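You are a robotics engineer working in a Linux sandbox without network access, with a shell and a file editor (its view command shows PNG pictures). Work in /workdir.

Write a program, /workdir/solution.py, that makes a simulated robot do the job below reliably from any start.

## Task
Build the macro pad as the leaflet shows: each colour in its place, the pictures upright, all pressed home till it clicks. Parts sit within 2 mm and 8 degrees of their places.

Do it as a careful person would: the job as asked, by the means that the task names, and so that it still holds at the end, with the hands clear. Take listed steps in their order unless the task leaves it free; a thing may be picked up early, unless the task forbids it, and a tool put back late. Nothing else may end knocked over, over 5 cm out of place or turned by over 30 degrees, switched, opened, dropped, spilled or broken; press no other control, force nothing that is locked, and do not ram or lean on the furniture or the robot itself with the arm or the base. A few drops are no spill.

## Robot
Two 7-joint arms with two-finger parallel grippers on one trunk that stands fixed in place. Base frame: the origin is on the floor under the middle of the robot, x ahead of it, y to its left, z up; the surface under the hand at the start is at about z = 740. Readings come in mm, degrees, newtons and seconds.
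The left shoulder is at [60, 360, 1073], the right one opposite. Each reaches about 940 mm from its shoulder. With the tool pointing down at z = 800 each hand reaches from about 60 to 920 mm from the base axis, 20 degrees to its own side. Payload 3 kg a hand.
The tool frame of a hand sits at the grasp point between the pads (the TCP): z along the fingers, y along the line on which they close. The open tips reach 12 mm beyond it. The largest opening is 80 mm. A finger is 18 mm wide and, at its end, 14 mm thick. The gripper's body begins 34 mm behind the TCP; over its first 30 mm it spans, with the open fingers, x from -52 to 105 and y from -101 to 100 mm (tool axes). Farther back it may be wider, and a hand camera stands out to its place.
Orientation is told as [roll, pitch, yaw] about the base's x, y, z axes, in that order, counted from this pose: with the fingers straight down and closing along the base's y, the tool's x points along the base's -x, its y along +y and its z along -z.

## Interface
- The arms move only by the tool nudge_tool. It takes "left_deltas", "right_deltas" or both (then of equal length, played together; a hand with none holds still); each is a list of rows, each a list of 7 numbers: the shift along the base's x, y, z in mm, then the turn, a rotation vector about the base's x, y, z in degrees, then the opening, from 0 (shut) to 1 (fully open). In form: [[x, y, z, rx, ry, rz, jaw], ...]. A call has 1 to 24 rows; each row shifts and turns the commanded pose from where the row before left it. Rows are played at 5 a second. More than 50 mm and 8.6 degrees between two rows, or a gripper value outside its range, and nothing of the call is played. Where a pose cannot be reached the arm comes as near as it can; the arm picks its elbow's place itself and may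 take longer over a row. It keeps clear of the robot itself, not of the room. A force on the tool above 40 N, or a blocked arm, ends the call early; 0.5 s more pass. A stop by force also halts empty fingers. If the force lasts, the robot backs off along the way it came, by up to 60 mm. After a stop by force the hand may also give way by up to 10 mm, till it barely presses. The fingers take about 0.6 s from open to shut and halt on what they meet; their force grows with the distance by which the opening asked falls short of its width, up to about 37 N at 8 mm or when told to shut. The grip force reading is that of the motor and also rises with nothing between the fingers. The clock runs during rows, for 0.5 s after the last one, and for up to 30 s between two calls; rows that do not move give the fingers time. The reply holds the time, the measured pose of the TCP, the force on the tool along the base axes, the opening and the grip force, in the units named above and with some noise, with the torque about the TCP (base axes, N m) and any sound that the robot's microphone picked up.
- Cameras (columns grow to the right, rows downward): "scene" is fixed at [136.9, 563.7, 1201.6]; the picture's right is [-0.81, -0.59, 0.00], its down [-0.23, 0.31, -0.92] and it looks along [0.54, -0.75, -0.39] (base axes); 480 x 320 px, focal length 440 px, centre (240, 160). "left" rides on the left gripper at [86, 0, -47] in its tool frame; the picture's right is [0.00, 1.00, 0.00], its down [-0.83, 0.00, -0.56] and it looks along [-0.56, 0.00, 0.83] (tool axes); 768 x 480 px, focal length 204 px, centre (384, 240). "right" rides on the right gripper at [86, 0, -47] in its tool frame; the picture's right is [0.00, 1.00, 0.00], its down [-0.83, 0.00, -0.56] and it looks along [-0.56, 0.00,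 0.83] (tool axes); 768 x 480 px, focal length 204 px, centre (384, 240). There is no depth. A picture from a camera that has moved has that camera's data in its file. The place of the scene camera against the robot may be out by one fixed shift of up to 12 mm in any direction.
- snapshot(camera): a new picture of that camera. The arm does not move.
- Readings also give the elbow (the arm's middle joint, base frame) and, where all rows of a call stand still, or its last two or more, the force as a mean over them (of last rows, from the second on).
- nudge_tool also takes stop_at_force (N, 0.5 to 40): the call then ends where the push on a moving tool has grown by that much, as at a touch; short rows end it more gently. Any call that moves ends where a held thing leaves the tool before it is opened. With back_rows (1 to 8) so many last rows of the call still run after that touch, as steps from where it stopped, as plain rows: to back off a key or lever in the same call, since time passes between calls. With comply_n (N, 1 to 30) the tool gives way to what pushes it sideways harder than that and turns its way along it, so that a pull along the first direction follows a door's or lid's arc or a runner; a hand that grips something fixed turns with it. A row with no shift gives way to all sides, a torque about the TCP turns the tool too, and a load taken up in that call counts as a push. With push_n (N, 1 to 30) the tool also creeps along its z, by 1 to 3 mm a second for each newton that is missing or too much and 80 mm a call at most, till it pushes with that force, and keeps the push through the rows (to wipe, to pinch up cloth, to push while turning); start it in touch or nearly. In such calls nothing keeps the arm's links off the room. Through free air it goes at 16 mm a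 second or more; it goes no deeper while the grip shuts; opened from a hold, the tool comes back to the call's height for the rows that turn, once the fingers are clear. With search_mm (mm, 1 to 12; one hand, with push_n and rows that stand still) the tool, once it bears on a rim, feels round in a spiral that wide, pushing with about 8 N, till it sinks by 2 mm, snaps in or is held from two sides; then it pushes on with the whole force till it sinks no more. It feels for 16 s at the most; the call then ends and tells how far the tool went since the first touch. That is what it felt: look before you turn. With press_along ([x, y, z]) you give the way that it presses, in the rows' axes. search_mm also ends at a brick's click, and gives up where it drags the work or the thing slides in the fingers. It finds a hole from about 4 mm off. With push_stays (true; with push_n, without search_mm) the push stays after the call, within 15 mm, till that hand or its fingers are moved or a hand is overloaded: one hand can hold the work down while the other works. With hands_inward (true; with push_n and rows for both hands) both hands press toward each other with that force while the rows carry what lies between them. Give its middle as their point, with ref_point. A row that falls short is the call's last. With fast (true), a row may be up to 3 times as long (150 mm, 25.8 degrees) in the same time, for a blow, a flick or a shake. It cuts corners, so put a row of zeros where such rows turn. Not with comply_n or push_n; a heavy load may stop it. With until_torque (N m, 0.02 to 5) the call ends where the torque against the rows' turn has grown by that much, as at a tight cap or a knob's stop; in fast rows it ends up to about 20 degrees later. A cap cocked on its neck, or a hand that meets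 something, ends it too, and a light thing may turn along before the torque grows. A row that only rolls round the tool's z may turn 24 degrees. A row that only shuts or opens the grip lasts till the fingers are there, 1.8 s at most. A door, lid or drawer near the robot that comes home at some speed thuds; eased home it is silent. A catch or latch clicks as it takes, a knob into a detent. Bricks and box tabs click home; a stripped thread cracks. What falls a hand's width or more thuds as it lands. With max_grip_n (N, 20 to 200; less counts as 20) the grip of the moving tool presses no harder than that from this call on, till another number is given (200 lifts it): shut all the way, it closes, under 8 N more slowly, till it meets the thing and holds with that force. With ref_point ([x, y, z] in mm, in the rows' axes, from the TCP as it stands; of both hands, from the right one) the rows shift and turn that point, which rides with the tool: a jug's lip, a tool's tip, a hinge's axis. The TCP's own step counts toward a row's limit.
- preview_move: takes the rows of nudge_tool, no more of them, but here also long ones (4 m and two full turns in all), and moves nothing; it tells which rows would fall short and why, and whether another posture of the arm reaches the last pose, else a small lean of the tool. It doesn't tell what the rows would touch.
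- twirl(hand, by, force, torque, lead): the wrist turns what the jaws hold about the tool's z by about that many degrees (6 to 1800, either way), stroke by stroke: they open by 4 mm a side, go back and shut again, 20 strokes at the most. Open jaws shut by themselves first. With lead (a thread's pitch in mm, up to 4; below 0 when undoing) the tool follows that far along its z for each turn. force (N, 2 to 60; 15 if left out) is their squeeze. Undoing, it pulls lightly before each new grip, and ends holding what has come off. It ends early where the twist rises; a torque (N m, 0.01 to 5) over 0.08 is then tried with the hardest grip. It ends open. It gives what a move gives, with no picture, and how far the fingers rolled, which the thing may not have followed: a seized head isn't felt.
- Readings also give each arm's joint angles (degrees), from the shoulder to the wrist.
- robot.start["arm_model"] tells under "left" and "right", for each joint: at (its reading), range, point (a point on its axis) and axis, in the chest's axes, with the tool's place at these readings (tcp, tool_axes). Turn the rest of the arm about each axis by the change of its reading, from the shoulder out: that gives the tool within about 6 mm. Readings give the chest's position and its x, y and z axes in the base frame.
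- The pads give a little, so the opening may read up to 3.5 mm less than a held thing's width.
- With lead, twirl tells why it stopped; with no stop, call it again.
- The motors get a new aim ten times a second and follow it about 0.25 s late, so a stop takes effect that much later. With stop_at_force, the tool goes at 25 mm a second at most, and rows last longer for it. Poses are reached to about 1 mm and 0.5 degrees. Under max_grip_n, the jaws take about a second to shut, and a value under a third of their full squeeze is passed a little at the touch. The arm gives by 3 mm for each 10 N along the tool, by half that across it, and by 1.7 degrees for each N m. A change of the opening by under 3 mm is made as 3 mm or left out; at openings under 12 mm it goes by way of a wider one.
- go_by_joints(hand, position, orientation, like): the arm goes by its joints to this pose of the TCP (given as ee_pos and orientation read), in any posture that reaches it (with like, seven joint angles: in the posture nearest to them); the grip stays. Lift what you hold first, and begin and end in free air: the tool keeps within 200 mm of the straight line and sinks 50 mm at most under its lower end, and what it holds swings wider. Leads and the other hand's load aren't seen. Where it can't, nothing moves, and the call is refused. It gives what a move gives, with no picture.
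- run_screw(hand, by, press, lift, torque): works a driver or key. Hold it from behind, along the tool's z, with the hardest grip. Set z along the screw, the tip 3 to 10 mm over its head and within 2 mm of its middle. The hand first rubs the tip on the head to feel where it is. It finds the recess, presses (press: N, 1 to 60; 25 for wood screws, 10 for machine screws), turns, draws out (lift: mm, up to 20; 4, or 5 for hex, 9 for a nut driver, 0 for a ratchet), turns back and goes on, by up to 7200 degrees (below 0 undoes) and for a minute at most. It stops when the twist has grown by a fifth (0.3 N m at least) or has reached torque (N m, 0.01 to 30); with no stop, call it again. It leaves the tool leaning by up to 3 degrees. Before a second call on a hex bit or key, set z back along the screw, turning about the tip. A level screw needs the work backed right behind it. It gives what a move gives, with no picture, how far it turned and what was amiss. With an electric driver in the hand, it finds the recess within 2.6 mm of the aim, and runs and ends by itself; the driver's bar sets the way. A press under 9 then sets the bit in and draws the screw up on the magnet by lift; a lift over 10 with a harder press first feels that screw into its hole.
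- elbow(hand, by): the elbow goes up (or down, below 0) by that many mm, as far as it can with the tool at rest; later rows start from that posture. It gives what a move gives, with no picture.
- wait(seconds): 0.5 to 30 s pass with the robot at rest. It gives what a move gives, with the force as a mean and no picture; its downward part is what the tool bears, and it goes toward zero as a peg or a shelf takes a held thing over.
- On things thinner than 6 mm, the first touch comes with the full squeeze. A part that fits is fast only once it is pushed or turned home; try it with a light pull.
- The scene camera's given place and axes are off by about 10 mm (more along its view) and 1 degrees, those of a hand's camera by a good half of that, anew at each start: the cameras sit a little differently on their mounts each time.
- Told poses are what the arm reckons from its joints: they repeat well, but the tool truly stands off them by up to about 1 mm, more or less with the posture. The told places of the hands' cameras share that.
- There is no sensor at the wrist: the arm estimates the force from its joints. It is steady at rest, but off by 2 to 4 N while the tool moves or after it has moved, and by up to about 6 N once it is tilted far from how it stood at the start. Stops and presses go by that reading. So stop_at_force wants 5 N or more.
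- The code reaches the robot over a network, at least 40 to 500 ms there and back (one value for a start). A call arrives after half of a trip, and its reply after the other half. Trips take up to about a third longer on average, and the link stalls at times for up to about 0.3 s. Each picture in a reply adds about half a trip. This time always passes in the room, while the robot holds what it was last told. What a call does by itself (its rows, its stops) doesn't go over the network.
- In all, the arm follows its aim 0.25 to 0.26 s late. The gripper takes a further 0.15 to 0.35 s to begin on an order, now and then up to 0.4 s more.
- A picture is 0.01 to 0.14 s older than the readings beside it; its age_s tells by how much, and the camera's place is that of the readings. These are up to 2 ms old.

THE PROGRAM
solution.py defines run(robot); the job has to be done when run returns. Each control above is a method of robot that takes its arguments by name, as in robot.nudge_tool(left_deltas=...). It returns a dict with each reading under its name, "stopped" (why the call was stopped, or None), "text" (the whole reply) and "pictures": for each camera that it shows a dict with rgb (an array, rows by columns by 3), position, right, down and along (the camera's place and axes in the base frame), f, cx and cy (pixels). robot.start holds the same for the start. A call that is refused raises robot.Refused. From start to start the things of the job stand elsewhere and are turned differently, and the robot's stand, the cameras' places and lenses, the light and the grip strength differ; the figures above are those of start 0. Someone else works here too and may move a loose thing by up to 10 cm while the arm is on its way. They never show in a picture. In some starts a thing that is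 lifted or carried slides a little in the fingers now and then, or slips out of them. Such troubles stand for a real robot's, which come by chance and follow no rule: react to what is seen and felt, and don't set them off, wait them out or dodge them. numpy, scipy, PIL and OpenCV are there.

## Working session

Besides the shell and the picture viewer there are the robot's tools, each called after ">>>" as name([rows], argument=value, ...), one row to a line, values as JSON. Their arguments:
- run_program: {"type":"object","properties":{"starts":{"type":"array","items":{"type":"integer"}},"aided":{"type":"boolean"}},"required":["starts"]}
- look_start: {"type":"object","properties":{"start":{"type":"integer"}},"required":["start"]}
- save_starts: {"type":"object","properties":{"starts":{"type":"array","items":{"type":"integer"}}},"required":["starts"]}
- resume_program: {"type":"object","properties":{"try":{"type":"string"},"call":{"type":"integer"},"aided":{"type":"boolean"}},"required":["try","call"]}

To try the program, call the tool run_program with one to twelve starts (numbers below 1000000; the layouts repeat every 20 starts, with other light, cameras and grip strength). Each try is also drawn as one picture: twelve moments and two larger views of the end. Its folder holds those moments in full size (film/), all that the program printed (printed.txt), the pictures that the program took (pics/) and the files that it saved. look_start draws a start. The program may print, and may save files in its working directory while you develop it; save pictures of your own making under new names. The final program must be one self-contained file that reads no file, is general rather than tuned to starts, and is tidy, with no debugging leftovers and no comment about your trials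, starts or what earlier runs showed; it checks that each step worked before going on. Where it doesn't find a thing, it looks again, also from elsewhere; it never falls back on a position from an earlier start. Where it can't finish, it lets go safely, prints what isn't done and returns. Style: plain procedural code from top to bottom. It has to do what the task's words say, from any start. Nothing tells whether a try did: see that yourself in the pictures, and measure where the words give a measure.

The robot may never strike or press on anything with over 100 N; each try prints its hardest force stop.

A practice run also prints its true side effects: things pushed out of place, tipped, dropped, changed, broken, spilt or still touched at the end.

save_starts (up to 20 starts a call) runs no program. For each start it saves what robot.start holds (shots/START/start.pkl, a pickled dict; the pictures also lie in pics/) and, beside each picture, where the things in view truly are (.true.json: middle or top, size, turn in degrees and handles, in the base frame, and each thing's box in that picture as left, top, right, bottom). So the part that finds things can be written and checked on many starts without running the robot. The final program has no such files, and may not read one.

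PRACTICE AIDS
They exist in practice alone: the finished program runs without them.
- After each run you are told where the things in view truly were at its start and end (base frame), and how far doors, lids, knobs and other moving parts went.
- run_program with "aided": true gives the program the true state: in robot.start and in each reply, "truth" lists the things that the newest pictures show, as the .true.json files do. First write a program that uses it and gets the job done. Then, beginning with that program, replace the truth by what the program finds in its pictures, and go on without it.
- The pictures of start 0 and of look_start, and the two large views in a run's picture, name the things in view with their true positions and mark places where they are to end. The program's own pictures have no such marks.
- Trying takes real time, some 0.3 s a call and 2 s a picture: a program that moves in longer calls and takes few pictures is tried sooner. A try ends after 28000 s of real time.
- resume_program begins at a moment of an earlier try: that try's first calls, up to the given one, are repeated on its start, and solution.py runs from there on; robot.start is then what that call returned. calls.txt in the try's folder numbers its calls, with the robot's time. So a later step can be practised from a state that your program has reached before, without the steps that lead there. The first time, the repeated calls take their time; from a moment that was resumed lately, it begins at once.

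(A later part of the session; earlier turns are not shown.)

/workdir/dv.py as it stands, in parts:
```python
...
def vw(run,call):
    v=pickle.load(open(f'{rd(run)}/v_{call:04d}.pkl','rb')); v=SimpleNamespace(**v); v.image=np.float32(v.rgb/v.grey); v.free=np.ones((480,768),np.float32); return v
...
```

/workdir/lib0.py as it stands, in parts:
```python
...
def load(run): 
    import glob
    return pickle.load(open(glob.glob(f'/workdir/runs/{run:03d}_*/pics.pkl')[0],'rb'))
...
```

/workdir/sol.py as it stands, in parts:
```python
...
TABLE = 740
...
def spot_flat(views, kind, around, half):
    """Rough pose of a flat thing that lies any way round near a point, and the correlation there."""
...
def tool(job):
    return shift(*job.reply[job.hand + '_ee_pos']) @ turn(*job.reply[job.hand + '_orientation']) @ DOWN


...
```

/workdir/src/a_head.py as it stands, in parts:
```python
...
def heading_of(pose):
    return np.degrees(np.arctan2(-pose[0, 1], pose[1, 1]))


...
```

```bash
cd /workdir && cat src/d_hand.py src/e_look.py
```

```text
# ---------------------------------------------------------------- reach and room for the hands

def shoulder(hand):
    return np.array([60., 360 * SIDE[hand], 1073])


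def mid_heading(hand, point):
    """The heading in the middle of the wrist's range at that point."""
    dx, dy = point[:2] - shoulder(hand)[:2]
    return np.degrees(np.arctan2(dy, dx)) - 45 * SIDE[hand]


def angles(hand, pose):
    roll, pitch, yaw = Rotation.from_matrix((pose @ DOWN)[:3, :3]).as_euler('xyz', degrees=True)
    middle = mid_heading(hand, pose[:3, 3])
    return np.array([roll, pitch, middle + (yaw - middle + 180) % 360 - 180])


def wrist(hand, pose):
    along = pose[:3, 2]
    forearm = unit((pose[:3, 3] - shoulder(hand)) * (1, 1, 0)) - (0, 0, .45)
    return pose[:3, 3] - 207 * along - 88 * unit(forearm - along * (forearm @ along))


def strain(hand, pose):
    """The share of the arm's reach or of the wrist's turn that a pose takes, whichever is greater."""
    twist = (heading_of(pose) - mid_heading(hand, pose[:3, 3]) + 180) % 360 - 180
    return max(norm(wrist(hand, pose) - shoulder(hand)) / 700, abs(twist) / 148)


def within_reach(hand, pose):
    inward = unit((shoulder(hand) - pose[:3, 3]) * (1, 1, 0))
    while norm(wrist(hand, pose) - shoulder(hand)) > 695:
        pose = shift(*3 * inward) @ pose
    return pose


@lru_cache(None)
def finger_points(jaw):
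    x, share, z = lattice(np.linspace(-9, 9, 5), np.linspace(0, 1, 4), (TIP, 8, 3, -3, -15, -35)).T
    finger = np.c_[x, jaw / 2 + share * np.interp(z, (-35, 8), (26, 14.3)), z]
    return finger, finger * (1, -1, 1)


def shell_points(lens):
    """Outline of the hand behind its fingers: body, side box, wrist and the camera, whose lens sits at lens."""
    body = lattice((-25, 0, 25), np.linspace(-105, 105, 15), (-32, -70))
    side_box = lattice((-55, -42, -29), (-20, 0, 20), (-43, -65, -88))
    camera = lattice((-15, 0, 14, 29), (-24, -8, 8, 24), (3, -18, -40))
    flange = [(r * np.cos(a), r * np.sin(a), z) for a in np.arange(12) * np.pi / 6 for r, z in ((98, -112), (98, -155))]
    return np.vstack([body, side_box, camera + (86, 0, -47), camera + lens, flange])


def obstacles(job, but=None):
    """All that is known to stand around, as boxes: their inverse poses and half sizes."""
    boxes = [(shift(z=TABLE - 500), (3000, 3000, 500))]
    if job.leaflet is not None:
        boxes.append((job.leaflet @ turn(roll=60) @ shift(0, 150, -100), (230, 170, 103)))
    for thing in [job.mat, job.base] + job.parts:
        if thing.pose is not None and thing is not but:
            boxes += [(thing.pose @ at, half) for at, half in thing.shape.boxes]
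    return inv([at for at, _ in boxes]), np.float32([half for _, half in boxes])


def clearance(job, hand, pose, jaw, room):
    """The least gap between the hand at this pose and the obstacles in room."""
    points = apply(pose, np.vstack([*finger_points(jaw), job.eyes[hand].shell]))
    points = np.vstack([points, wrist(hand, pose) - (0, 0, 68)])
    frames, halves = room
    local = np.float32(frames[:, :3]) @ np.float32(np.c_[points, np.ones(len(points))].T)
    return (np.abs(local) - halves[:, :, None]).max(1).min()


def usable(job, hand, pose, jaw, room, gap):
    missed = any(who == hand and distance(pose, at) < 40 and angle(pose, at) < 8 for who, at in job.unreached)
    return strain(hand, pose) <= 1 and not missed and clearance(job, hand, pose, jaw, room) >= gap


# ---------------------------------------------------------------- moving the working hand

def tool(job):
    return shift(*job.reply[job.hand + '_ee_pos']) @ turn(*job.reply[job.hand + '_orientation']) @ DOWN


def opening(job):
    return job.reply[job.hand + '_gripper_width']


def force(job):
    return job.reply[job.hand + '_contact_force'][2]


def between(hand, start, goal, step):
    """Poses from start to goal, one for each row; the wrist turns the way that stays within its range."""
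    a, b = angles(hand, start), angles(hand, goal)
    n = int(max(distance(start, goal) / step, np.abs(b - a).sum() / 8.3)) + 1
    return [shift(*at) @ turn(*turns) @ DOWN
            for at, turns in zip(np.linspace(start[:3, 3], goal[:3, 3], n + 1), np.linspace(a, b, n + 1))]


def route(hand, stops, step):
    return stops[:1] + [pose for a, b in zip(stops, stops[1:]) for pose in between(hand, a, b, step)[1:]]


def move(job, *goals, step=40, rest=2, **options):
    """Takes the tool through the goals and lets it rest for some rows. False if it was stopped."""
    poses, jaw = route(job.hand, [tool(job), *goals], step), job.jaws[job.hand] / 80
    rows = [[*(b - a)[:3, 3].tolist(), *Rotation.from_matrix((b @ inv(a))[:3, :3]).as_rotvec(True).tolist(), jaw]
            for a, b in zip(poses, poses[1:])] + [[0, 0, 0, 0, 0, 0, jaw]] * rest
    for first in range(0, len(rows), 24):
        job.reply = job.robot.nudge_tool(**{job.hand + '_deltas': rows[first:first + 24]}, **options)
        job.clicked = job.clicked or 'snap' in job.reply['text']
        if job.reply['stopped']:
            return False
    return True


def set_jaw(job, width):
    job.jaws[job.hand] = width
    move(job)


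def arrived(job, goal):
    """Whether the tool got to the goal; if not, later plans avoid that pose."""
    if distance(tool(job), goal) < 4 and angle(tool(job), goal) < 2.5:
        return True
    job.unreached.append((job.hand, goal))
    return False


def travel(job, goal):
    """Goes to the goal straight if that way is free, else over the top and back from the leaflet."""
    start, room, jaw = tool(job), obstacles(job, job.load), job.jaws[job.hand]
    height = max(start[2, 3], goal[2, 3], CRUISE)
    ways = [[goal]] if job.load is None or min(start[2, 3], goal[2, 3]) > CRUISE - 12 else []
    for back, up in ((0, 0), (0, 30), (50, 30), (100, 50), (160, 70)):
        ways.append([shift(-x, 0, height + up - end[2, 3]) @ end
                     for end, x in ((start, 0), (start, back), (goal, back), (goal, 0))] + [goal])
    enough = min(12, *(clearance(job, job.hand, end, jaw, room) - .5 for end in (start, goal)))
    best, widest = None, -np.inf
    for way in ways:
        gap = min(clearance(job, job.hand, pose, jaw, room) for pose in route(job.hand, [start] + way, 15))
        if gap > widest:
            best, widest = way, gap
        if gap >= enough:
            break
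    return move(job, *best, rest=3)


def rise(job, height=30):
    move(job, shift(z=4) @ tool(job), step=2, rest=1)
    move(job, shift(z=height - 4) @ tool(job), step=10)


def park(job):
    travel(job, shift(400, 450 * SIDE[job.hand], 1000) @ DOWN)


def use(job, hand):
    """Makes hand the working hand; the other one waits out of the way."""
    if hand != job.hand:
        park(job)
        job.hand = hand


# ---------------------------------------------------------------- looking

def picture(job):
    """A view from the working hand, with the pixels that the hand itself leaves free."""
    shot, eye = job.robot.snapshot(camera=job.hand)['pictures'][job.hand], job.eyes[job.hand]
    told = np.eye(4)
    told[:3] = np.c_[shot['right'], shot['down'], shot['along'], shot['position']]
    view = SimpleNamespace(told=told, tool=tool(job), pose=eye.offset @ told @ eye.mount, focal=shot['f'],
                           centre=np.array([shot['cx'], shot['cy']]) - .5, image=np.float32(shot['rgb'] / eye.grey),
                           free=np.ones(shot['rgb'].shape[:2], np.float32))
    for points in (*finger_points(round(opening(job))), lattice((-26, 26), (-105, 105), (-30, -50))):
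        outline = np.int32(project(view, apply(view.tool, points)))
        cv2.fillConvexPoly(view.free, cv2.convexHull(outline), 0)
    view.free = cv2.erode(view.free, np.ones((21, 21)))
    return view


def view_from(job, pose):
    travel(job, pose)
    return picture(job)


def look(job, target, heading, sides=(-40, 40), height=50):
    """Views of a point from sideways shifted places, the hand turned as near to heading as there is room."""
    room = obstacles(job, job.load)
    for off in sorted(range(-160, 181, 20), key=abs):
        for up, (pitch, ahead) in product((0, 25), ((0, 55), (0, 25), (15, 55), (30, 55), (-20, 20))):
            poses = [shift(*target) @ turn(yaw=heading + off) @ shift(ahead, side, height + up)
                     @ turn(pitch=pitch) @ DOWN for side in sides]
            if all(usable(job, job.hand, pose, job.jaws[job.hand], room, 8) for pose in poses):
                if distance(tool(job), poses[-1]) < distance(tool(job), poses[0]):
                    poses.reverse()
                return [view_from(job, pose) for pose in poses]
    return []


def nearer_hand(job, point):
    return min(SIDE, key=lambda hand: norm(point - shoulder(hand)) - 50 * (hand == job.hand))


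def find_base(job):
    """Rough pose of the pad's base from high above, trying further places until it shows."""
    job.base.pose = None
    set_jaw(job, 0)
    for x, y in ((600, 40), (520, 160), (560, -100), (450, 40)):
        view = view_from(job, shift(x, y * SIDE[job.hand], TABLE + 220) @ DOWN)
        pose, fit = spot_flat([view], 'base', (x + 40, 0, TABLE + 20), 330)
        if fit > .55:
            job.base.pose = pose
            return True
    return False


def sight_ring(view, near, half, step, sizes):
    """The pixel at which the base's ring shows, or None."""
    image, _ = top_view(view, shift(*near), (half + 20, half + 20), step)
    best, strongest = None, .5
    for size in sizes:
        n = int(15 * size / step)
        radius = np.hypot(*np.mgrid[-n:n + 1, -n:n + 1]) * step
        ring = np.float32(np.clip((1.5 * size - abs(radius - 11.65 * size)) / step + .5, 0, 1))
        _, fit, _, corner = cv2.minMaxLoc(cv2.matchTemplate(image[..., 0] - image[..., 2], ring, cv2.TM_CCOEFF_NORMED))
        if fit > strongest:
            best, strongest = project(view, near + (*((np.add(corner, n) * step) - half - 20), 0)), fit
    return best


def calibrate(job):
    """Finds how the working hand's camera really sits, from the ring seen under many turns of the hand."""
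    hand, side, eye = job.hand, SIDE[job.hand], job.eyes[job.hand]
    ring, views = apply(job.base.pose, (*KNOB_AT, 0)), []
    for twist, pitch, x, y, z in ((45, -15, 20, 0, 132), (45, 0, 20, 45, 62), (45, 0, 60, -45, 62),
                                  (-45, -20, 0, 0, 77), (-45, 0, 80, -45, 57), (-45, 0, 0, 45, 57),
                                  (-45, 30, 40, 0, 82), (-125, 25, 40, 0, 132), (-125, 0, 80, 45, 57),
                                  (-125, 0, 0, -45, 57)):
        attitude = turn(pitch=pitch, yaw=mid_heading(hand, ring) + side * twist) @ DOWN
        views.append(view_from(job, within_reach(hand, shift(*ring) @ attitude @ shift(-x, -side * y, -z))))
    levers = np.vstack([np.c_[view.tool[:3, :3], np.eye(3)[:, :2]] for view in views])
    offset = shift(*-lstsq(levers, np.ravel([(view.told - view.tool)[:3, 3] for view in views]), rcond=None)[0][3:])

    def misses(guess, sightings):
        for view in views:
            view.pose = offset @ view.told @ nudged(np.eye(4), guess[:6])
        return np.ravel([(project(view, guess[6:]) - pixel) * norm(view.pose[:3, 3] - ring) / view.focal
                         for view, pixel in sightings])

    guess = np.r_[np.zeros(6), ring]
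    for half, step, sizes in ((35, .5, 1.07 ** np.arange(-4, 6)), (1, .1, [1])):
        misses(guess, [])
        sightings = [(view, sight_ring(view, guess[6:], half, step, sizes)) for view in views]
        sightings = [sighting for sighting in sightings if sighting[1] is not None]
        if len(sightings) < 8:
            return False
        guess = least_squares(misses, guess, loss='soft_l1', f_scale=.3, args=(sightings,)).x
    if np.std(misses(guess, sightings)) > .5:
        return False
    eye.offset, eye.mount = offset, nudged(np.eye(4), guess[:6])
    eye.shell = shell_points((inv(views[0].tool) @ views[0].pose)[:3, 3])
    job.base.pose = shift(*(guess[6:] - ring)[:2]) @ job.base.pose
    around = mosaic(views, job.base.pose @ shift(z=-12), (100, 60), 2)
    eye.grey = eye.grey * np.median(np.vstack([around[:6], around[-6:]]), (0, 1))
    return True


def locate_pad(job, views):
    """Follows the pad, which creeps on the mat, by its uppermost layer; all that is home goes with it."""
    layer = [job.base] + [part for part in job.parts[:2] if part.home]
    pose, strength = fit_flat(layer[-1], views, [layer[-1].pose])
    if strength < .8:
        spotted, other = find_flat(layer[-1], views, layer[-1].pose[:3, 3], 190)
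        pose, strength = (spotted, other) if other > 1.1 * strength else (pose, strength)
    if strength < .6:
        return False
    job.base.pose = shift(*pose[:2, 3], TABLE + 20) @ turn(yaw=heading_of(pose))
    for part in job.parts:
        if part.home:
            part.pose = job.base.pose @ part.place
    return True


def recognise(job, views, near):
    """Which loose small part lies near a point: (merit, part, pose), or None."""
    wins = [window(view, near, 38) for view in views]
    loose = [part for part in job.parts[2:] if not part.home]
    shows = {colour: blob_centres(wins, colour, near)[1] for colour in {part.colour for part in loose}}
    colours = [colour for colour in sorted(shows, key=shows.get)[-3:] if shows[colour] > .15]
    fits = [(part, *fit_part(part, wins, near)) for part in loose if part.colour in colours]
    fits = [(merit, part, pose) for part, pose, merit in fits if merit > 250 and norm(pose[:2, 3] - near[:2]) < 22
            and all(distance(pose, other.pose) > 6 for other in job.parts[2:] if other.home)]
    return max(fits, key=lambda fit: fit[0], default=None)


def survey(job):
    """Looks the whole work area over and finds the parts whose whereabouts are not known."""
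    views, middle = [], job.base.pose[:3, 3] + (*rng.uniform(-12, 12, 2), 0) * np.array(job.surveys > 0)
    job.surveys += 1
    for hand in sorted(SIDE, key=lambda hand: hand != job.hand):
        use(job, hand)
        set_jaw(job, 0)
        rows = [(-110, 0), (0, 20), (110, 30)]
        for (dx, pitch), dy in [(row, 75) for row in rows] + [(row, 255) for row in rows[::-1]]:
            lens = shift(middle[0] + dx, middle[1] + SIDE[hand] * dy, TABLE + 185)
            heading = mid_heading(hand, lens[:3, 3]) - 125 * SIDE[hand]
            pose = lens @ turn(pitch=pitch, yaw=heading) @ DOWN @ shift(-86, 0, 47)
            views.append(view_from(job, within_reach(hand, pose)))
    if job.mat.pose is None:
        pose, _ = find_flat(job.mat, views, (*middle[:2], TABLE + 8), 400)
        job.mat.pose = shift(*pose[:2, 3], TABLE + 8) @ turn(yaw=heading_of(pose))
        job.leaflet = find_leaflet(views, job.mat.pose)
    for part in job.parts[:2]:
        if part.pose is None:
            part.pose, _ = find_flat(part, views, (*job.mat.pose[:2, 3], TABLE + 23), 420)
    identify(job, *find_spots(views, job.mat.pose))


def identify(job, spots, contrast):
    """Takes close looks at the clearest unexplained spots, then at fainter ones while parts are missing."""
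    frames, halves = obstacles(job)
    beside = (np.abs(frames[:, :3] @ np.c_[spots + (0, 0, 7), np.ones(len(spots))].T) - halves[:, :, None]).max(1)
    contrast = np.where(beside[1] < 12, 0, np.where(beside[2:].min(0) < 3, contrast / 3, contrast))
    loose = [part for part in job.parts[2:] if not part.home]
    for part in loose:
        if part.pose is not None and norm(spots[:, :2] - part.pose[:2, 3], axis=1).min() > 16:
            part.pose = None
    best = {part.name: np.inf for part in loose if part.pose is not None}
    ranked = np.argsort(-contrast)
    clear = sorted((i for i in ranked if contrast[i] > .22), key=lambda i: -spots[i, 1] * SIDE[job.hand])
    for i in clear + [i for i in ranked if 0 < contrast[i] <= .22][:10]:
        if i not in clear and all(best.get(part.name, 0) > 330 for part in loose):
            break
        if any(part.pose is not None and norm(part.pose[:2, 3] - spots[i, :2]) < 17 for part in job.parts[2:]):
            continue
        use(job, nearer_hand(job, spots[i]))
        views = look(job, spots[i], 180)
        found = views and recognise(job, views, spots[i])
        if found and found[0] > best.get(found[1].name, 0):
            best[found[1].name], part, part.pose = found
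            part.legible = part.symbol != 'flash'


def examine(job, part, heading):
    """Takes a close look at where the part is thought to be and corrects its pose. False if it is not there."""
    before, near = part.pose, part.pose[:3, 3]
    flat = part.kind in FLAT
    views = look(job, near, heading, height=62 if flat else 50)
    if not views or (on_place(job, part) and not flat and not locate_pad(job, views)):
        return False
    if flat:
        part.pose, strength = fit_flat(part, views, [before])
        if strength < 1.1:
            part.pose, strength = find_flat(part, views, near, 190)
        return strength > .85
    pose, merit = fit_part(part, [window(view, near, 38) for view in views], near)
    if merit < 250 or distance(pose, before) > 3:
        found = recognise(job, views, near)
        if not found or found[1] is not part:
            return False
        pose = found[2]
    if part.symbol == 'flash':
        pose = min(pose, pose @ turn(yaw=180), key=lambda option: angle(option, before))
        part.legible = part.legible and angle(pose, before) < 30 and distance(pose, before) < 8
    part.pose = pose
    return True


def read_flash(job, part):
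    """Settles which way up the flash is by the votes of several close views."""
    votes = 0
    for round_, heading in enumerate(heading_of(tool(job)) + np.array([0, 20, -20, 40, -40, 60])):
        views = look(job, part.pose[:3, 3], heading, sides=(-22, 0, 22), height=32)
        votes += sum(flash_vote(view, part.pose) for view in views)
        if round_ and abs(votes) > 4.5:
            break
    part.pose = part.pose @ turn(yaw=180 * (votes < 0))
    part.legible = abs(votes) > 2
```

```bash
cd /workdir && cat src/f_plan.py src/g_work.py; cat dev.py
```

```text
# ---------------------------------------------------------------- planning grips

def on_place(job, part):
    """Whether the part sits on its place well enough to be pressed home."""
    off = inv(job.base.pose @ part.place) @ part.pose
    twist = tilt_of(off) if part.kind == 'knob' else min(angle(off, turn(yaw=a)) for a in KINDS[part.kind].same)
    return norm(off[:2, 3]) < 2 and abs(off[2, 3]) < 3.5 and twist < 9


def grip_pose(kind, spin, depth, slide):
    """The tool's pose in the frame of an upright part that it holds."""
    return turn(yaw=spin) @ shift(slide, 0, KINDS[kind].waist - depth + TIP) @ DOWN


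def squared(part, pose):
    """The pose, for the round knob spun so that one pair of grips is level."""
    if part.kind != 'knob' or tilt_of(pose) % 180 < 1:
        return pose
    return pose @ turn(yaw=np.degrees(np.arctan2(pose[2, 1], pose[2, 0])))


def approach(pick):
    """The steepest direction in which the open fingers come off what lies between them."""
    across = pick[:3, 1]
    return unit((0, 0, 1) - across * across[2])


def jaw_for(job, hand, width, pick, room):
    """The widest useful opening with which the hand gets to pick, or None."""
    best = None
    for jaw in (width + 4, width + 7, width + 10):
        if not all(usable(job, hand, shift(*approach(pick) * back) @ pick, jaw, room, 1.3) for back in (0, 8, 30)):
            break
        best = jaw
    return best


def seatings(job, part):
    """The ways to hold the part on its place: by two faces or, where neighbours bar that, by two corners."""
    kind, room = KINDS[part.kind], obstacles(job, part)
    target = job.base.pose @ part.place @ shift(z=kind.proud)
    for twist, width, slides in ((0, kind.width, [0]), (45, 1.38 * kind.width, [-4, 4])):
        ways = [SimpleNamespace(hand=hand, spin=spin + twist, depth=depth, slide=slide, width=width,
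                                pose=target @ grip_pose(part.kind, spin + twist, depth, slide))
                for hand, spin, depth, slide in product(SIDE, kind.spins, kind.depths, slides)]
        ways = [way for way in ways if usable(job, way.hand, way.pose, width + 5, room, .8)]
        if ways or part.kind in FLAT:
            return ways
    return []


def plan_direct(job, part, pose, ways):
    """The best square grip on the part, lying at pose, with which it can go straight to its place; or None."""
    kind, room = KINDS[part.kind], obstacles(job, part)
    resting = kind.rests[:2] if part.kind == 'switch' else (0,)
    if part.kind not in FLAT and not any(abs(tilt_of(pose) - tilt) < 1 for tilt in resting):
        return None
    options = []
    for way, same in product(ways, kind.same):
        pick = pose @ grip_pose(part.kind, way.spin + same, way.depth, way.slide)
        twist = abs(angles(way.hand, pick) - angles(way.hand, way.pose))[2]
        effort = sum(max(strain(way.hand, at) - .9, 0) for at in (pick, way.pose))
        if abs(pick[2, 1]) < .2 or part.kind in FLAT:
            options.append((-way.depth + 20 * effort + twist / 90 + 1.5 * (way.hand != job.hand), pick, way))
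    plans = []
    for cost, pick, way in sorted(options, key=lambda option: option[0]):
        if plans and cost > plans[0].cost:
            break
        jaw = jaw_for(job, way.hand, way.width, pick, room)
        if jaw:
            plans.append(SimpleNamespace(hand=way.hand, pick=pick, jaw=jaw, held=inv(pick) @ pose, way=way, pitch=0,
                                         cost=cost + (way.width + 10 - jaw) / 3))
            plans.sort(key=lambda plan: plan.cost)
    return plans[0] if plans else None


def free_patch(job, part):
    """A bare place on the table in front of the mat, between the two arms."""
    others = [other.pose[:2, 3] for other in job.parts if other is not part and other.pose is not None]
    places = lattice(job.mat.pose[0, 3] - (175, 205), range(-160, 161, 20))
    return min(places, key=lambda at: abs(at[1]) - at[0] - 10 * min([90] + [norm(at - xy) for xy in others]))


def on_table(part, pose, patch):
    lowest = (part.shape.corners @ pose[2, :3]).min()
    return shift(*np.r_[patch, TABLE - lowest] - pose[:3, 3]) @ pose


def toppled(part, pose):
    """The pose turned to the nearest tilt at which the part lies still."""
    tilt = tilt_of(pose)
    rest = min(KINDS[part.kind].rests, key=lambda option: abs(option - tilt))
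    return nudged(pose, np.r_[0, 0, 0, unit(np.cross((0, 0, 1), pose[:3, 2])) * (rest - tilt)])


def set_downs(job, hand, part, held, pitch, width):
    """Tool poses that put the held part on the free patch, each with the pose in which it will come to rest."""
    room, patch = obstacles(job, part), free_patch(job, part)
    for off in sorted(range(-140, 141, 20), key=abs):
        lying = on_table(part, turn(pitch=pitch, yaw=mid_heading(hand, patch) + off) @ DOWN @ held, patch)
        poses = (shift(z=drop) @ lying @ inv(held) for drop in (.3, 1.5, 2.7))
        pose = next((at for at in poses if usable(job, hand, at, width + 8, room, 1.3)), None)
        if pose is not None:
            yield pose, on_table(part, toppled(part, lying), patch)


def grip_lines(part, pose):
    """Lines on which the fingers can close on the part: middle, direction, width, and a penalty for corners."""
    kind, corners = KINDS[part.kind], apply(pose, part.shape.corners)
    waist = apply(pose, (0, 0, kind.waist))
    lines = [(waist, (pose @ turn(yaw=spin))[:3, 1], kind.width, 0) for spin in kind.spins]
    for heading in range(0, 360, 15):
        across = turn(yaw=heading)[:3, 1]
        extent = (corners - waist) @ across
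        lines.append((waist + across * (extent.max() + extent.min()) / 2, across, np.ptp(extent), 30 + np.ptp(extent)))
    return [line for line in lines if abs(line[1][2]) < .59]


def plan_aside(job, part):
    """A grip from which the part can be set down on the free patch as nearly upright as can be; or None."""
    kind, room, pose = KINDS[part.kind], obstacles(job, part), squared(part, part.pose)
    pitches = np.arange(-30, 49, 3)
    turned = np.array([turn(pitch=pitch) @ DOWN for pitch in pitches])
    steps = [(shift(slide, 0, depth - TIP), abs(slide) - .6 * depth) for slide, depth in product((0, -4, 4), kind.depths)]
    options = []
    for (middle, across, width, penalty), k in product(grip_lines(part, pose), range(0, len(pitches), 2)):
        slope, heading = np.degrees([np.arcsin(across[2]), np.arctan2(-across[0], across[1])])
        exact, pick = (shift(*middle) @ turn(roll=roll, yaw=heading) @ turned[k]
                       for roll in (slope, np.clip(slope, -20, 20)))
        misses = np.abs(tilt_of(turned @ inv(exact) @ pose)[:, None] - kind.rests)
        costs = 10 * misses.argmin(1) + .25 * misses.min(1) + .03 * np.abs(pitches)
        costs += penalty + .03 * abs(pitches[k]) + .1 * abs(slope)
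        options += [(costs + cost + (hand != job.hand), hand, width, exact @ step, pick @ step)
                    for hand, (step, cost) in product(SIDE, steps)]
    best = None
    for costs, hand, width, exact, pick in sorted(options, key=lambda option: option[0].min()):
        if best and costs.min() > best.cost - 1:
            break
        jaw, held = jaw_for(job, hand, width, pick, room), inv(exact) @ pose
        for k in np.argsort(costs)[:12] if jaw else []:
            if best and costs[k] >= best.cost:
                break
            if next(set_downs(job, hand, part, held, pitches[k], width), None):
                best = SimpleNamespace(hand=hand, pick=pick, jaw=jaw, held=held, way=None, pitch=pitches[k],
                                       cost=costs[k])
    return best


def plan_for(job, part):
    direct = plan_direct(job, part, part.pose, seatings(job, part))
    return direct or (None if part.kind in FLAT else plan_aside(job, part))


# ---------------------------------------------------------------- handling the parts

def holding(job):
    return job.load is not None and opening(job) > 6


def let_go(job, play):
    set_jaw(job, round(opening(job) + play))
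    job.load = None


def take(job, part, plan):
    """Grips and lifts the part. Returns its pose in the tool's frame, or None."""
    above, near = (shift(*approach(plan.pick) * back) @ plan.pick for back in (30, 8))
    job.jaws[job.hand] = plan.jaw
    travel(job, above)
    if not arrived(job, above):
        return None
    if move(job, near, step=4, stop_at_force=8) and move(job, plan.pick, step=3, stop_at_force=8):
        error = (inv(tool(job)) @ plan.pick)[:3, 3]
        set_jaw(job, 0)
        if abs(opening(job) + 1 - plan.way.width) < 3 if plan.way else opening(job) > 6:
            job.load = part
            rise(job, 40)
            return shift(*error * (1, 0, 1)) @ plan.held if holding(job) else None
        set_jaw(job, plan.jaw)
    move(job, above, step=6)
    return None


def in_hand(part, views, held):
    """Where the part shows between the fingers, given that it can only slide and turn along the pads."""
    stage = shift(z=2 * TABLE)
    seed = stage @ held
    views = [SimpleNamespace(**{**vars(view), 'pose': stage @ inv(view.tool) @ view.pose}) for view in views]
    radius = norm(part.shape.corners, axis=1).max()
    wins = [window(view, seed[:3, 3], radius + 20) for view in views]
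    spread = np.array([1, 0, 1, 0, 3, 0])
    seeds = nudged(seed, rng.normal(size=(16, 6)) * spread * 2)
    for blur, keep in ((1, 16), (.4, 8), (0, 3)):
        seeds, _ = climb(part.shape, layers_for(part, wins, blur), seeds[:keep], spread * (blur + .25), 8, 24)
    return inv(stage) @ seeds[0]


def set_aside(job, part, held, pitch):
    """Puts the held part on the free patch, if possible turned so that it can go straight to its place."""
    ways = seatings(job, part)
    options = next(filter(None, (list(set_downs(job, job.hand, part, held, option, opening(job)))
                                 for option in (pitch, 0, 15, -15, 30, -30))), [])
    plans = [plan_direct(job, part, lying, ways) for _, lying in options]
    for k in np.argsort([plan.cost if plan else 99 for plan in plans], kind='stable'):
        pose, lying = options[k]
        travel(job, shift(z=30) @ pose)
        if not holding(job) or arrived(job, shift(z=30) @ pose):
            break
    if not options or not holding(job):
        return
    move(job, shift(z=6) @ pose, step=4, stop_at_force=7) and move(job, pose, step=1.5, stop_at_force=7)
    if holding(job):
        let_go(job, 8)
        part.pose = lying
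    rise(job)


def put_in_place(job, part, plan, held):
    """Lowers the held part onto its place and lets go if it sinks as it should."""
    kind, way = KINDS[part.kind], plan.way
    target = job.base.pose @ part.place @ shift(z=kind.proud)
    goal = target @ grip_pose(part.kind, way.spin, way.depth, way.slide) @ plan.held @ inv(held)
    travel(job, shift(z=30) @ goal)
    move(job, shift(z=15) @ goal, step=4, stop_at_force=7)
    if not (holding(job) and arrived(job, shift(z=15) @ goal)):
        return
    job.clicked = False
    move(job, shift(z=-.7) @ goal, step=2, stop_at_force=7)
    if holding(job) and tool(job)[2, 3] < goal[2, 3] + 2:
        let_go(job, 5.5)
        part.pose = job.base.pose @ part.place
    rise(job, 35)


def handle(job, part, plan):
    """Carries out a plan; the part ends on its place, on the free patch, or where it was."""
    flat = part.kind in FLAT
    if flat and not locate_pad(job, look(job, job.base.pose[:3, 3], heading_of(plan.way.pose), height=62)):
        return
    held = take(job, part, plan)
    if held is not None and plan.way:
        target = (job.base.pose @ part.place)[:3, 3]
        views = [picture(job)] if flat else look(job, target, heading_of(plan.way.pose))
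        if holding(job) and views and (flat or locate_pad(job, views)):
            seen = in_hand(part, views, held)
            put_in_place(job, part, plan, held)
    if holding(job) and flat:
        travel(job, shift(z=30) @ plan.pick)
        move(job, plan.pick, step=2, stop_at_force=7)
        let_go(job, 8)
        rise(job)
    elif holding(job):
        set_aside(job, part, held, plan.pitch)
    if job.load is not None and not holding(job):
        job.load, part.pose = None, None


def press(job, part):
    """Presses the part with the shut finger tips. True if it clicked or, for the board, lies all the way down."""
    kind = KINDS[part.kind]
    top = apply(job.base.pose @ part.place, (0, 0, kind.top + TIP))
    goal = shift(*top) @ turn(yaw=heading_of(tool(job))) @ DOWN
    # Under load the arm gives way upward and away from its shoulder, so the push leans against both.
    push = 1.7 * (.45 * unit((shoulder(job.hand) - top) * (1, 1, 0)) - (0, 0, 1))
    set_jaw(job, 0)
    travel(job, shift(z=25) @ goal)
    move(job, shift(z=7) @ goal, step=4, stop_at_force=8)
    limit, pushes = force(job) + (31 if kind.proud else 12), 0
    steady = move(job, goal, step=2, stop_at_force=15)
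    while steady and not job.clicked and force(job) < limit and pushes < 12:
        more = 1 if pushes else 2
        steady, pushes = move(job, shift(*push * more) @ tool(job), step=1.5), pushes + more
    home = job.clicked if kind.proud else abs(tool(job)[2, 3] - top[2]) < 2
    move(job, shift(*-push * pushes * steady) @ tool(job), step=2, rest=0)
    rise(job, 25)
    return home


def make_room(job, part):
    """Sets the nearest loose neighbour of a hemmed-in part aside."""
    others = [other for other in job.parts[2:] if other is not part and not other.home and other.pose is not None]
    for other in sorted(others, key=lambda other: distance(other.pose, part.pose))[:2]:
        plan = distance(other.pose, part.pose) < 70 and plan_aside(job, other)
        if plan:
            use(job, plan.hand)
            if not examine(job, other, heading_of(plan.pick)):
                other.pose = None
            elif plan := plan_aside(job, other):
                use(job, plan.hand)
                handle(job, other, plan)
            return


def install(job, part):
    """Looks and acts in turn until the part has clicked home. False if that does not come about."""
    job.clicked = False
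    for _ in range(14):
        if part.pose is None:
            survey(job)
            continue
        plan = None if on_place(job, part) else plan_for(job, part)
        use(job, plan.hand if plan else job.hand if on_place(job, part) else nearer_hand(job, part.pose[:3, 3]))
        if not examine(job, part, heading_of(plan.pick if plan else tool(job))):
            part.pose = None
        elif on_place(job, part):
            if press(job, part):
                part.home, part.pose = True, job.base.pose @ part.place
                return True
        elif not part.legible and tilt_of(part.pose) < 1:
            read_flash(job, part)
        elif plan := plan_for(job, part):
            use(job, plan.hand)
            handle(job, part, plan)
        else:
            make_room(job, part)
        if job.load is not None:
            return False
    return False


def prepare(job):
    """Calibrates both hand cameras and finds the kit."""
    park(job)
    for hand in ('right', 'left'):
        use(job, hand)
        if not any(((job.base.pose is not None and not again) or find_base(job)) and calibrate(job)
                   for again in range(3)):
            return False
    survey(job)
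    return True


def new_job(robot):
    eyes = {hand: SimpleNamespace(offset=np.eye(4), mount=np.eye(4), grey=np.full(3, 128.),
                                  shell=shell_points((86, 0, -47))) for hand in SIDE}
    return SimpleNamespace(robot=robot, reply=robot.start, hand='left', jaws={hand: 0 for hand in SIDE}, eyes=eyes,
                           load=None, clicked=False, unreached=[], surveys=0, leaflet=None,
                           mat=new_thing('mat', 'mat'), base=new_thing('base', 'base'), parts=list_parts())


def run(robot):
    job = new_job(robot)
    if prepare(job):
        for part in job.parts:
            if not part.home and not install(job, part):
                break
    park(job)
    left = [part.name for part in job.parts if not part.home]
    print('Not done: ' + ', '.join(left) if left else 'The macro pad is built; every part has clicked home.')
"""development wrapper: logging, truth comparison, state saving"""
import os,time,pickle,traceback,json
os.environ['OMP_NUM_THREADS']='1';os.environ['OPENBLAS_NUM_THREADS']='1'
import numpy as np, cv2
import sol
from sol import *
np.set_printoptions(suppress=True,linewidth=200,precision=1)
S=SimpleNamespace(verbose=0,fmax=0,fails=0,calls=0,truth={},job=None,log=None,pics=0,t0=time.time(),views=[])
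def log(*a):
    t=S.job.reply['time'] if S.job else 0
    S.log.write(f'{S.calls:4d} {t:5.0f} '+' '.join(str(x) for x in a).replace('np.float64','').replace('np.float32','')+'\n'); S.log.flush()
class Spy:
    def __init__(s,r): s.r=r; s.start=r.start; s.Refused=r.Refused
    def __getattr__(s,n):
        f=getattr(s.r,n)
        def g(**k):
            out=f(**k); S.calls+=1
            if n=='snapshot':
                S.pics+=1
                for t in out.get('truth') or []: S.truth[t['name']]=t
            if n!='snapshot': S.fmax=max(S.fmax,out[S.job.hand+'_contact_force'][2])
            if S.verbose and n!='snapshot': log('      .',np.round(out[S.job.hand+'_ee_pos'],1),np.round(out[S.job.hand+'_orientation'],1),'F',np.round(out[S.job.hand+'_contact_force'],1),'w',out[S.job.hand+'_gripper_width'],out['text'].split('\n')[-1][:100] if S.verbose>1 else '')
            if out.get('stopped'): log('   STOP',out['stopped'][:18]+out['stopped'][30:90].replace('the force on the tool changed by as much as was asked','touch'),np.round(out[S.job.hand+'_contact_force'],1),np.round(out[S.job.hand+'_ee_pos'],1))
            for l in out['text'].split('\n'):
                if 'heard' in l: log('   ',l[:80],np.round(out[S.job.hand+'_contact_force'],1),np.round(out[S.job.hand+'_ee_pos'],1))
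            return out
        return g
def ps(T): return 'None' if T is None else f'{T[:3,3].round(1)} h{heading_of(T):.1f} t{tilt_of(T):.0f}'
def tr(part,T=None):
    t=S.truth.get({'base':'macro pad base'}.get(part.name,part.name)); T=part.pose if T is None else T
    if not t or T is None: return ''
    c=apply(T,(part.shape.corners.max(0)+part.shape.corners.min(0))/2)
    return f"| err {(c-t['centre']).round(1)} yaw {t['yaw']} tilt {t['tilt']}"
def pl(p):
    if p is None: return 'None'
    w=p.way
    return f'{p.hand} rpy{angles(p.hand,p.pick).round()} at{p.pick[:3,3].round(1)} jaw{p.jaw:.0f} cost{p.cost:.1f} '+(f'DIRECT spin{w.spin} d{w.depth} s{w.slide}' if w else f'ASIDE pitch{p.pitch}')
def after(name,fn):
    f=getattr(sol,name)
    def g(*a,**k):
        r=f(*a,**k); m=fn(r,*a,**k)
        if m: log(name,m)
        return r
    setattr(sol,name,g)
def before(name,fn):
    f=getattr(sol,name)
    def g(*a,**k):
        m=fn(*a,**k)
        if m: log(name,m)
        return f(*a,**k)
    setattr(sol,name,g)
def save(job,part):
    r=job.robot; job.robot=None; sh=[(t,t.shape) for t in job.parts+[job.mat,job.base]]; rep=job.reply
    for t,_ in sh: t.shape=None
    job.reply=None
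    pickle.dump(job,open(f'state_{S.calls}.pkl','wb'))
    for t,s in sh: t.shape=s
    job.robot=r; job.reply=rep
    return f'==== {part.name} (cpu {time.process_time():.0f}, pics {S.pics})'
def keep(v,job):
    S.views.append({'call':S.calls,'pose':v.pose,'tool':v.tool,'focal':v.focal,'centre':v.centre,'grey':job.eyes[job.hand].grey,'hand':job.hand,'jaw':opening(job),'rgb':np.uint8(np.round(v.image*job.eyes[job.hand].grey))})
    pickle.dump(S.views.pop(),open(f'v_{S.calls:04d}.pkl','wb'))
def hook():
    after('picture',keep)
    after('find_base',lambda r,job:f'{r} {job.hand} {ps(job.base.pose)} {tr(job.base)}')
    after('calibrate',lambda r,job:f'{r} {job.hand} mount {job.eyes[job.hand].mount[:3,3]} grey {job.eyes[job.hand].grey} {ps(job.base.pose)} {tr(job.base)}')
    after('locate_pad',lambda r,job,v:f'{r} {ps(job.base.pose)} {tr(job.base)}')
    after('fit_flat',lambda r,t,*a:f'{t.name} {ps(r[0])} s{r[1]:.2f}')
    after('find_leaflet',lambda r,*a:ps(r))
    after('recognise',lambda r,job,v,near:f'at {near.round()} '+('None' if r is None else f'{r[1].name} m{r[0]:.0f} {ps(r[2])} {tr(r[1],r[2])}'))
    after('survey',lambda r,job:'missing '+str([p.name for p in job.parts if p.pose is None]))
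    after('examine',lambda r,job,p,h:f'{r} {p.name} {ps(p.pose)} on_place {on_place(job,p)} off {(inv(job.base.pose@p.place)@p.pose)[:3,3] if distance(job.base.pose@p.place,p.pose)<12 else ""} {tr(p)}')
    after('read_flash',lambda r,job,p:f'{p.legible} {ps(p.pose)} {tr(p)}')
    after('look',lambda r,job,t,*a,**k:'' if r else f'NO VIEW {t}')
    after('arrived',lambda r,job,g:'' if r else f'FAILED {ps(g)} tool {ps(sol.tool(job))}')
    after('plan_for',lambda r,job,p:'' if r else 'NONE')
    before('handle',lambda job,p,plan:f'{p.name} {pl(plan)}')
    after('take',lambda r,job,p,plan:f'{r is not None} w{opening(job):.1f}')
    after('set_jaw',lambda r,job,w:f'{opening(job)}' if w==0 and opening(job)>1 else '')
    after('in_hand',lambda r,p,v,h:f'shift {(r-h)[:3,3]} turn {Rotation.from_matrix((r@inv(h))[:3,:3]).as_rotvec(True)}')
    before('let_go',lambda job,*a:f"{ps(sol.tool(job))} w{opening(job):.1f} F{np.round(job.reply[job.hand+'_contact_force'],1)}")
    after('press',lambda r,job,p:f'{r} Fmax {S.fmax}'); before('press',lambda job,p:setattr(S,'fmax',0))
    before('make_room',lambda job,p:p.name)
    before('install',save)
    def bail(r,job,p):
        S.fails=0 if r else S.fails+1
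        if S.fails>=3: raise RuntimeError('press fails')
    after('press',bail)
def start(robot):
    S.log=open('log.txt','w'); hook(); robot=Spy(robot); job=S.job=new_job(robot)
    if robot.start['time']>1:
        path=open('/workdir/resume.txt').read().strip(); S.calls=int(path.split('_')[-1][:-4])
        old=pickle.load(open(path,'rb'))
        for t in old.parts+[old.mat,old.base]: t.shape=model(t.kind,t.symbol)
        old.robot=robot; old.reply=robot.start; job=S.job=SimpleNamespace(**{**vars(job),**vars(old)})
        sol.prepare=lambda job:True
    sol.new_job=lambda robot:job
    if os.path.exists('/workdir/patch.py'): exec(open('/workdir/patch.py').read(),globals())
    return robot,job
def run(robot):
    robot,job=start(robot)
    try: sol.run(robot)
    except Exception: log(traceback.format_exc()); print(traceback.format_exc()[-600:])
    log('END cpu',round(time.process_time()),'real',round(time.time()-S.t0))
```

```bash
cd /workdir && ls runs | tail -5; for r in runs/019* runs/020*; do echo $r; tail -1 $r/log.txt; ls -l --time-style=full-iso $r/log.txt | cut -c30-70; done; grep -n -B3 -A3 "left the" runs/020_start47/log.txt | cut -c1-190 | head -40; cat L; cat ed.py
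```

```text
017_start14
018_start14
019_start14
020_start42
020_start47
runs/019_start14
1036  1793 END cpu 94 real 880
4 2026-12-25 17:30:25.193915118 +0000 run
runs/020_start42
  30    58 END cpu 16 real 39
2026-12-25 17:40:51.633684542 +0000 runs/
runs/020_start47
 914  1476 END cpu 147 real 861
9 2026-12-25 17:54:34.377537063 +0000 run
86- 330   517 recognise at [752. 300. 753.] None
87- 334   520 recognise at [774. 290. 753.] None
88- 338   525 recognise at [509. 205. 753.] None
89: 341   532    STOP stopped in row 22 : the held thing left the tool; the commanded pose is now th [0.1 0.3 0.2] [ 429.5 -203.4  806.4]
90- 344   538 recognise at [ 485. -159.  753.] None
91- 348   545 recognise at [ 629. -322.  753.] black flash keycap m306 [ 632.8 -307.9  749.9] h-178.5 t75 | err [ 148.8 -223.9    4.9] yaw -81.0 tilt 0
92- 352   551 recognise at [809.   6. 753.] None
--
132- 507   826 handle white switch right rpy[ 0.  0. 14.] at[ 744.6 -329.5  757.5] jaw25 cost-2.4 ASIDE pitch0
133- 511   834 set_jaw 14.4
134- 513   837 take True w14.4
135: 514   837    STOP stopped in row 15 : the held thing left the tool; the commanded pose is now th [1.  0.5 0.8] [430.6  -0.8 832.2]
136- 546   885 recognise at [752. 300. 753.] None
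137- 550   888 recognise at [782. 298. 753.] None
138- 554   894 recognise at [473. -33. 753.] white switch m428 [473.8 -33.9 747.5] h-13.8 t140 | err [-0.2 -0.9 -0.5] yaw -103.0 tilt 140
--
162- 623  1015 handle white switch left rpy[ -0.  -0. -43.] at[426.6   1.3 760.1] jaw31 cost-2.3 DIRECT spin45 d2.3 s-4
163- 627  1022 set_jaw 20.4
164- 629  1026 take True w20.4
165: 630  1026    STOP stopped in row 3 (the held thing left the tool; the commanded pose is now the  [-3.2  0.  -0.7] [442.  -12.1 831.7]
166- 666  1076 recognise at [387. -87. 753.] white switch m466 [387.4 -88.7 747.1] h-45.2 t124 | err [ 0.4 -1.7 -0.9] yaw -45.0 tilt 124
167- 673  1093 recognise at [782. 298. 753.] None
168- 677  1097 recognise at [754. 300. 753.] None
#!/usr/bin/env python3
# L [run] [from] [to] : compact log ; env V=1 full
import sys,glob,re,os
d=sorted(glob.glob('/workdir/runs/'+(sys.argv[1] if len(sys.argv)>1 else '')+'*'))[-1]
a,b=(int(sys.argv[2]) if len(sys.argv)>2 else 0),(int(sys.argv[3]) if len(sys.argv)>3 else 9999)
V=int(os.environ.get('V',0)); out=[]
for l in open(d+'/log.txt'):
    l=l.rstrip(); m=re.match(r' *(\d+) +\d+ ',l)
    if not m: out.append('\n'+l[:150]); continue
    c=int(m[1]); t=re.sub(r' +',' ',l[m.end():]).replace('[ ','[').replace(' ]',']').strip()
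    if not a<=c<=b: continue
    if V>1 or (V and not t.startswith(('fit_flat','recognise'))): out.append(f'\n{c} {t[:200]}'); continue
    if t.startswith('install'): out.append(f'\n{c} '+t.split('==== ')[1].split(' (')[0][:12]+':')
    elif t.startswith('examine'):
        e=re.search(r'err \[(.*?)\] yaw (\S+) tilt (\d+)',t); tl=re.search(r' t(\d+) on_place (\w+) off (\[.*?\])?',t)
        s='E' if 'examine True' in t else f'E-FAIL@{c}'
        if tl[1]!='0': s+=f't{tl[1]}'
        if tl[3]: s+=('+' if tl[2]=='True' else f'-@{c}')+tl[3]
        if e and (max(abs(float(x)) for x in e[1].split()[:2])>1.3 or abs(int(e[3])-int(tl[1]))>4): s+=f' ERR@{c}[{e[1]}]t{e[3]}'
        out.append(' '+s)
    elif t.startswith('handle'):
        r=re.search(r'(left|right) rpy\[(.*?)\]',t); q=[round(float(x)) for x in r[2].split()]
        out.append(f' {r[1][0].upper()}'+(f'({q[0]},{q[1]})' if q[0] or q[1] else '')+(' d'+t.split(' d')[-1].replace(' s0','') if 'DIRECT' in t else ' ASIDE'+t.split('pitch')[-1]))
    elif t.startswith('set_jaw'): out.append(' w'+t.split()[1])
    elif t.startswith('take False'): out.append(f' TAKE-FAIL@{c}')
    elif t.startswith('press'): out.append(' P'+t.split()[-1].split('.')[0]+('' if 'True' in t else f'-FAIL@{c}'))
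    elif t.startswith('STOP'): out.append(f' STOP@{c}'+('' if 'touch' in t else '!!'+t[5:90]))
    elif t.startswith('heard'): out.append('' if 'snap' in t else f' {t[:20]}@{c}')
    elif t.startswith(('fit_flat','recognise','take True','in_hand','let_go','locate_pad True','find_base True','calibrate True','.')): pass
    elif t.startswith('read_flash'): out.append(' flash '+t.split()[1])
    elif t.startswith('find_leaflet'): pass
    else: out.append(f' {t[:110]}@{c}')
print(d.split('/')[-1],''.join(out))
def sub(p,*pairs):
    s=open(p).read()
    for a,b in zip(pairs[::2],pairs[1::2]):
        assert a in s,(p,a)
        s=s.replace(a,b)
    open(p,'w').write(s)
def cut(p,a,b,new):
    s=open(p).read(); i=s.index(a); j=s.index(b,i+1) if b else len(s)
    open(p,'w').write(s[:i]+new+s[j:])
```

```bash
cd /workdir && cat dv.py; cat runs/020_start42/log.txt | cut -c1-150; ls runs/020_start42/*.pkl | head -20; for r in runs/01[3-9]* runs/020_start47; do ls $r/v_* 2>/dev/null| head -1; done
```

```text
import glob,pickle,cv2,numpy as np
from sol import *
from lib0 import sheet
np.set_printoptions(suppress=True,linewidth=200,precision=1)
def rd(run): return sorted(glob.glob(f'/workdir/runs/{run}*'))[-1]
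def vw(run,call):
    v=pickle.load(open(f'{rd(run)}/v_{call:04d}.pkl','rb')); v=SimpleNamespace(**v); v.image=np.float32(v.rgb/v.grey); v.free=np.ones((480,768),np.float32); return v
def calls(run,a=0,b=9999): return [c for c in (int(f[-8:-4]) for f in sorted(glob.glob(rd(run)+'/v_*.pkl'))) if a<=c<=b]
def state(run,call):
    j=pickle.load(open(f'{rd(run)}/state_{call}.pkl','rb'))
    for t in j.parts+[j.mat,j.base]: t.shape=model(t.kind,t.symbol)
    return j
def crop(v,P,half=14,size=380,draw=None):
    o=v.pose[:3,3]; a=unit(np.array(P,float)-o); r=np.cross(a,[0,0,1]) if abs(a[2])<.97 else -v.pose[:3,0]
    r=unit(r-a*(r@a)); d=np.cross(a,r); g=(np.arange(size)-size/2+.5)*2*half/size
    im=cv2.remap(v.rgb,np.float32(project(v,np.array(P,float)+g[None,:,None]*r+g[:,None,None]*d)),None,cv2.INTER_CUBIC)
    if draw is not None:
        q=draw-o; q=q*(norm(P-o)/(q@a))[:,None]
        for x,y in np.c_[q@r,q@d]*size/2/half+size/2: cv2.circle(im,(int(x),int(y)),1,(255,0,0),-1)
    return im
  11    24 find_base False right None 
  20    39 find_base False right None 
  29    54 find_base False right None 
  30    58 END cpu 16 real 39
runs/020_start42/v_0005.pkl
runs/020_start42/v_0007.pkl
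runs/020_start42/v_0009.pkl
runs/020_start42/v_0011.pkl
runs/020_start42/v_0014.pkl
runs/020_start42/v_0016.pkl
runs/020_start42/v_0018.pkl
runs/020_start42/v_0020.pkl
runs/020_start42/v_0023.pkl
runs/020_start42/v_0025.pkl
runs/020_start42/v_0027.pkl
runs/020_start42/v_0029.pkl
runs/014_start14/v_0005.pkl
runs/017_start14/v_0139.pkl
runs/018_start14/v_1003.pkl
runs/019_start14/v_0139.pkl
runs/020_start47/v_0005.pkl
```

```bash
cd /workdir && cat > t21.py <<'E'
from dv import *
ims=[]
for run,cs in (('020_start42',[5,7,9,11]),('020_start47',[5]),('014',[5])):
  for c in cs:
    v=vw(run,c); x=v.tool[0,3]
    out=[]
    for z in (8,20,32):
        pose,fit=spot_flat([v],'base',(x+40,0,TABLE+z),330); out.append(f'{pose[:2,3]} h{heading_of(pose):.0f} f{fit:.2f}')
    print(run,c,out)
    ims.append(v.rgb)
cv2.imwrite('/tmp/a.png',np.vstack([np.hstack(ims[:2]),np.hstack(ims[4:6])])[...,::-1])
E
python3 t21.py; python3 - <<'E'
import json,glob
for s in range(20):
    t=json.load(open(glob.glob(f'/workdir/shots/{s}/pics/*scene*.true.json')[0]))
    t=t if isinstance(t,list) else t.get('things',t)
    for o in t:
        if 'base' in o['name']: print(s,[round(x) for x in o['centre']],o['yaw'],end=' | ')
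E
```

```text
020_start42 5 ['[695.8 -97. ] h-91 f0.52', '[683.7 -92.2] h-88 f0.54', '[675.8 -85. ] h-90 f0.68']
020_start42 7 ['[706.7 -59. ] h-92 f0.51', '[681.3 -81.5] h-77 f0.49', '[678.9 -81.3] h-88 f0.57']
020_start42 9 ['[ 700.2 -116. ] h-91 f0.48', '[ 690.2 -102.1] h-92 f0.52', '[677.2 -89. ] h-91 f0.56']
020_start42 11 ['[717.3 -98. ] h-90 f0.49', '[700.3 -92. ] h-89 f0.50', '[685.3 -84. ] h-91 f0.56']
020_start47 5 ['[585.9 -79. ] h-90 f0.82', '[582.9 -76. ] h-90 f0.87', '[578.9 -72. ] h-89 f0.77']
014 5 ['[590.8  23. ] h-89 f0.67', '[587.8  23. ] h-90 f0.84', '[584.8  21. ] h-90 f0.85']
0 [630, -30, 760] -90.0 | 1 [680, 20, 760] -90.0 | 2 [680, -80, 760] -90.0 | 3 [680, 20, 760] -90.0 | 4 [580, 20, 760] -90.0 | 5 [580, 20, 760] -90.0 | 6 [630, -30, 760] -90.0 | 7 [580, -80, 760] -90.0 | 8 [580, 20, 760] -90.0 | 9 [580, -30, 760] -90.0 | 10 [630, -80, 760] -90.0 | 11 [630, 120, 760] -90.0 | 12 [680, 70, 760] -90.0 | 13 [680, 20, 760] -90.0 | 14 [580, 20, 760] -90.0 | 15 [580, 20, 760] -90.0 | 16 [630, 20, 760] -90.0 | 17 [630, 70, 760] -90.0 | 18 [630, 20, 760] -90.0 | 19 [580, 20, 760] -90.0 | 
```

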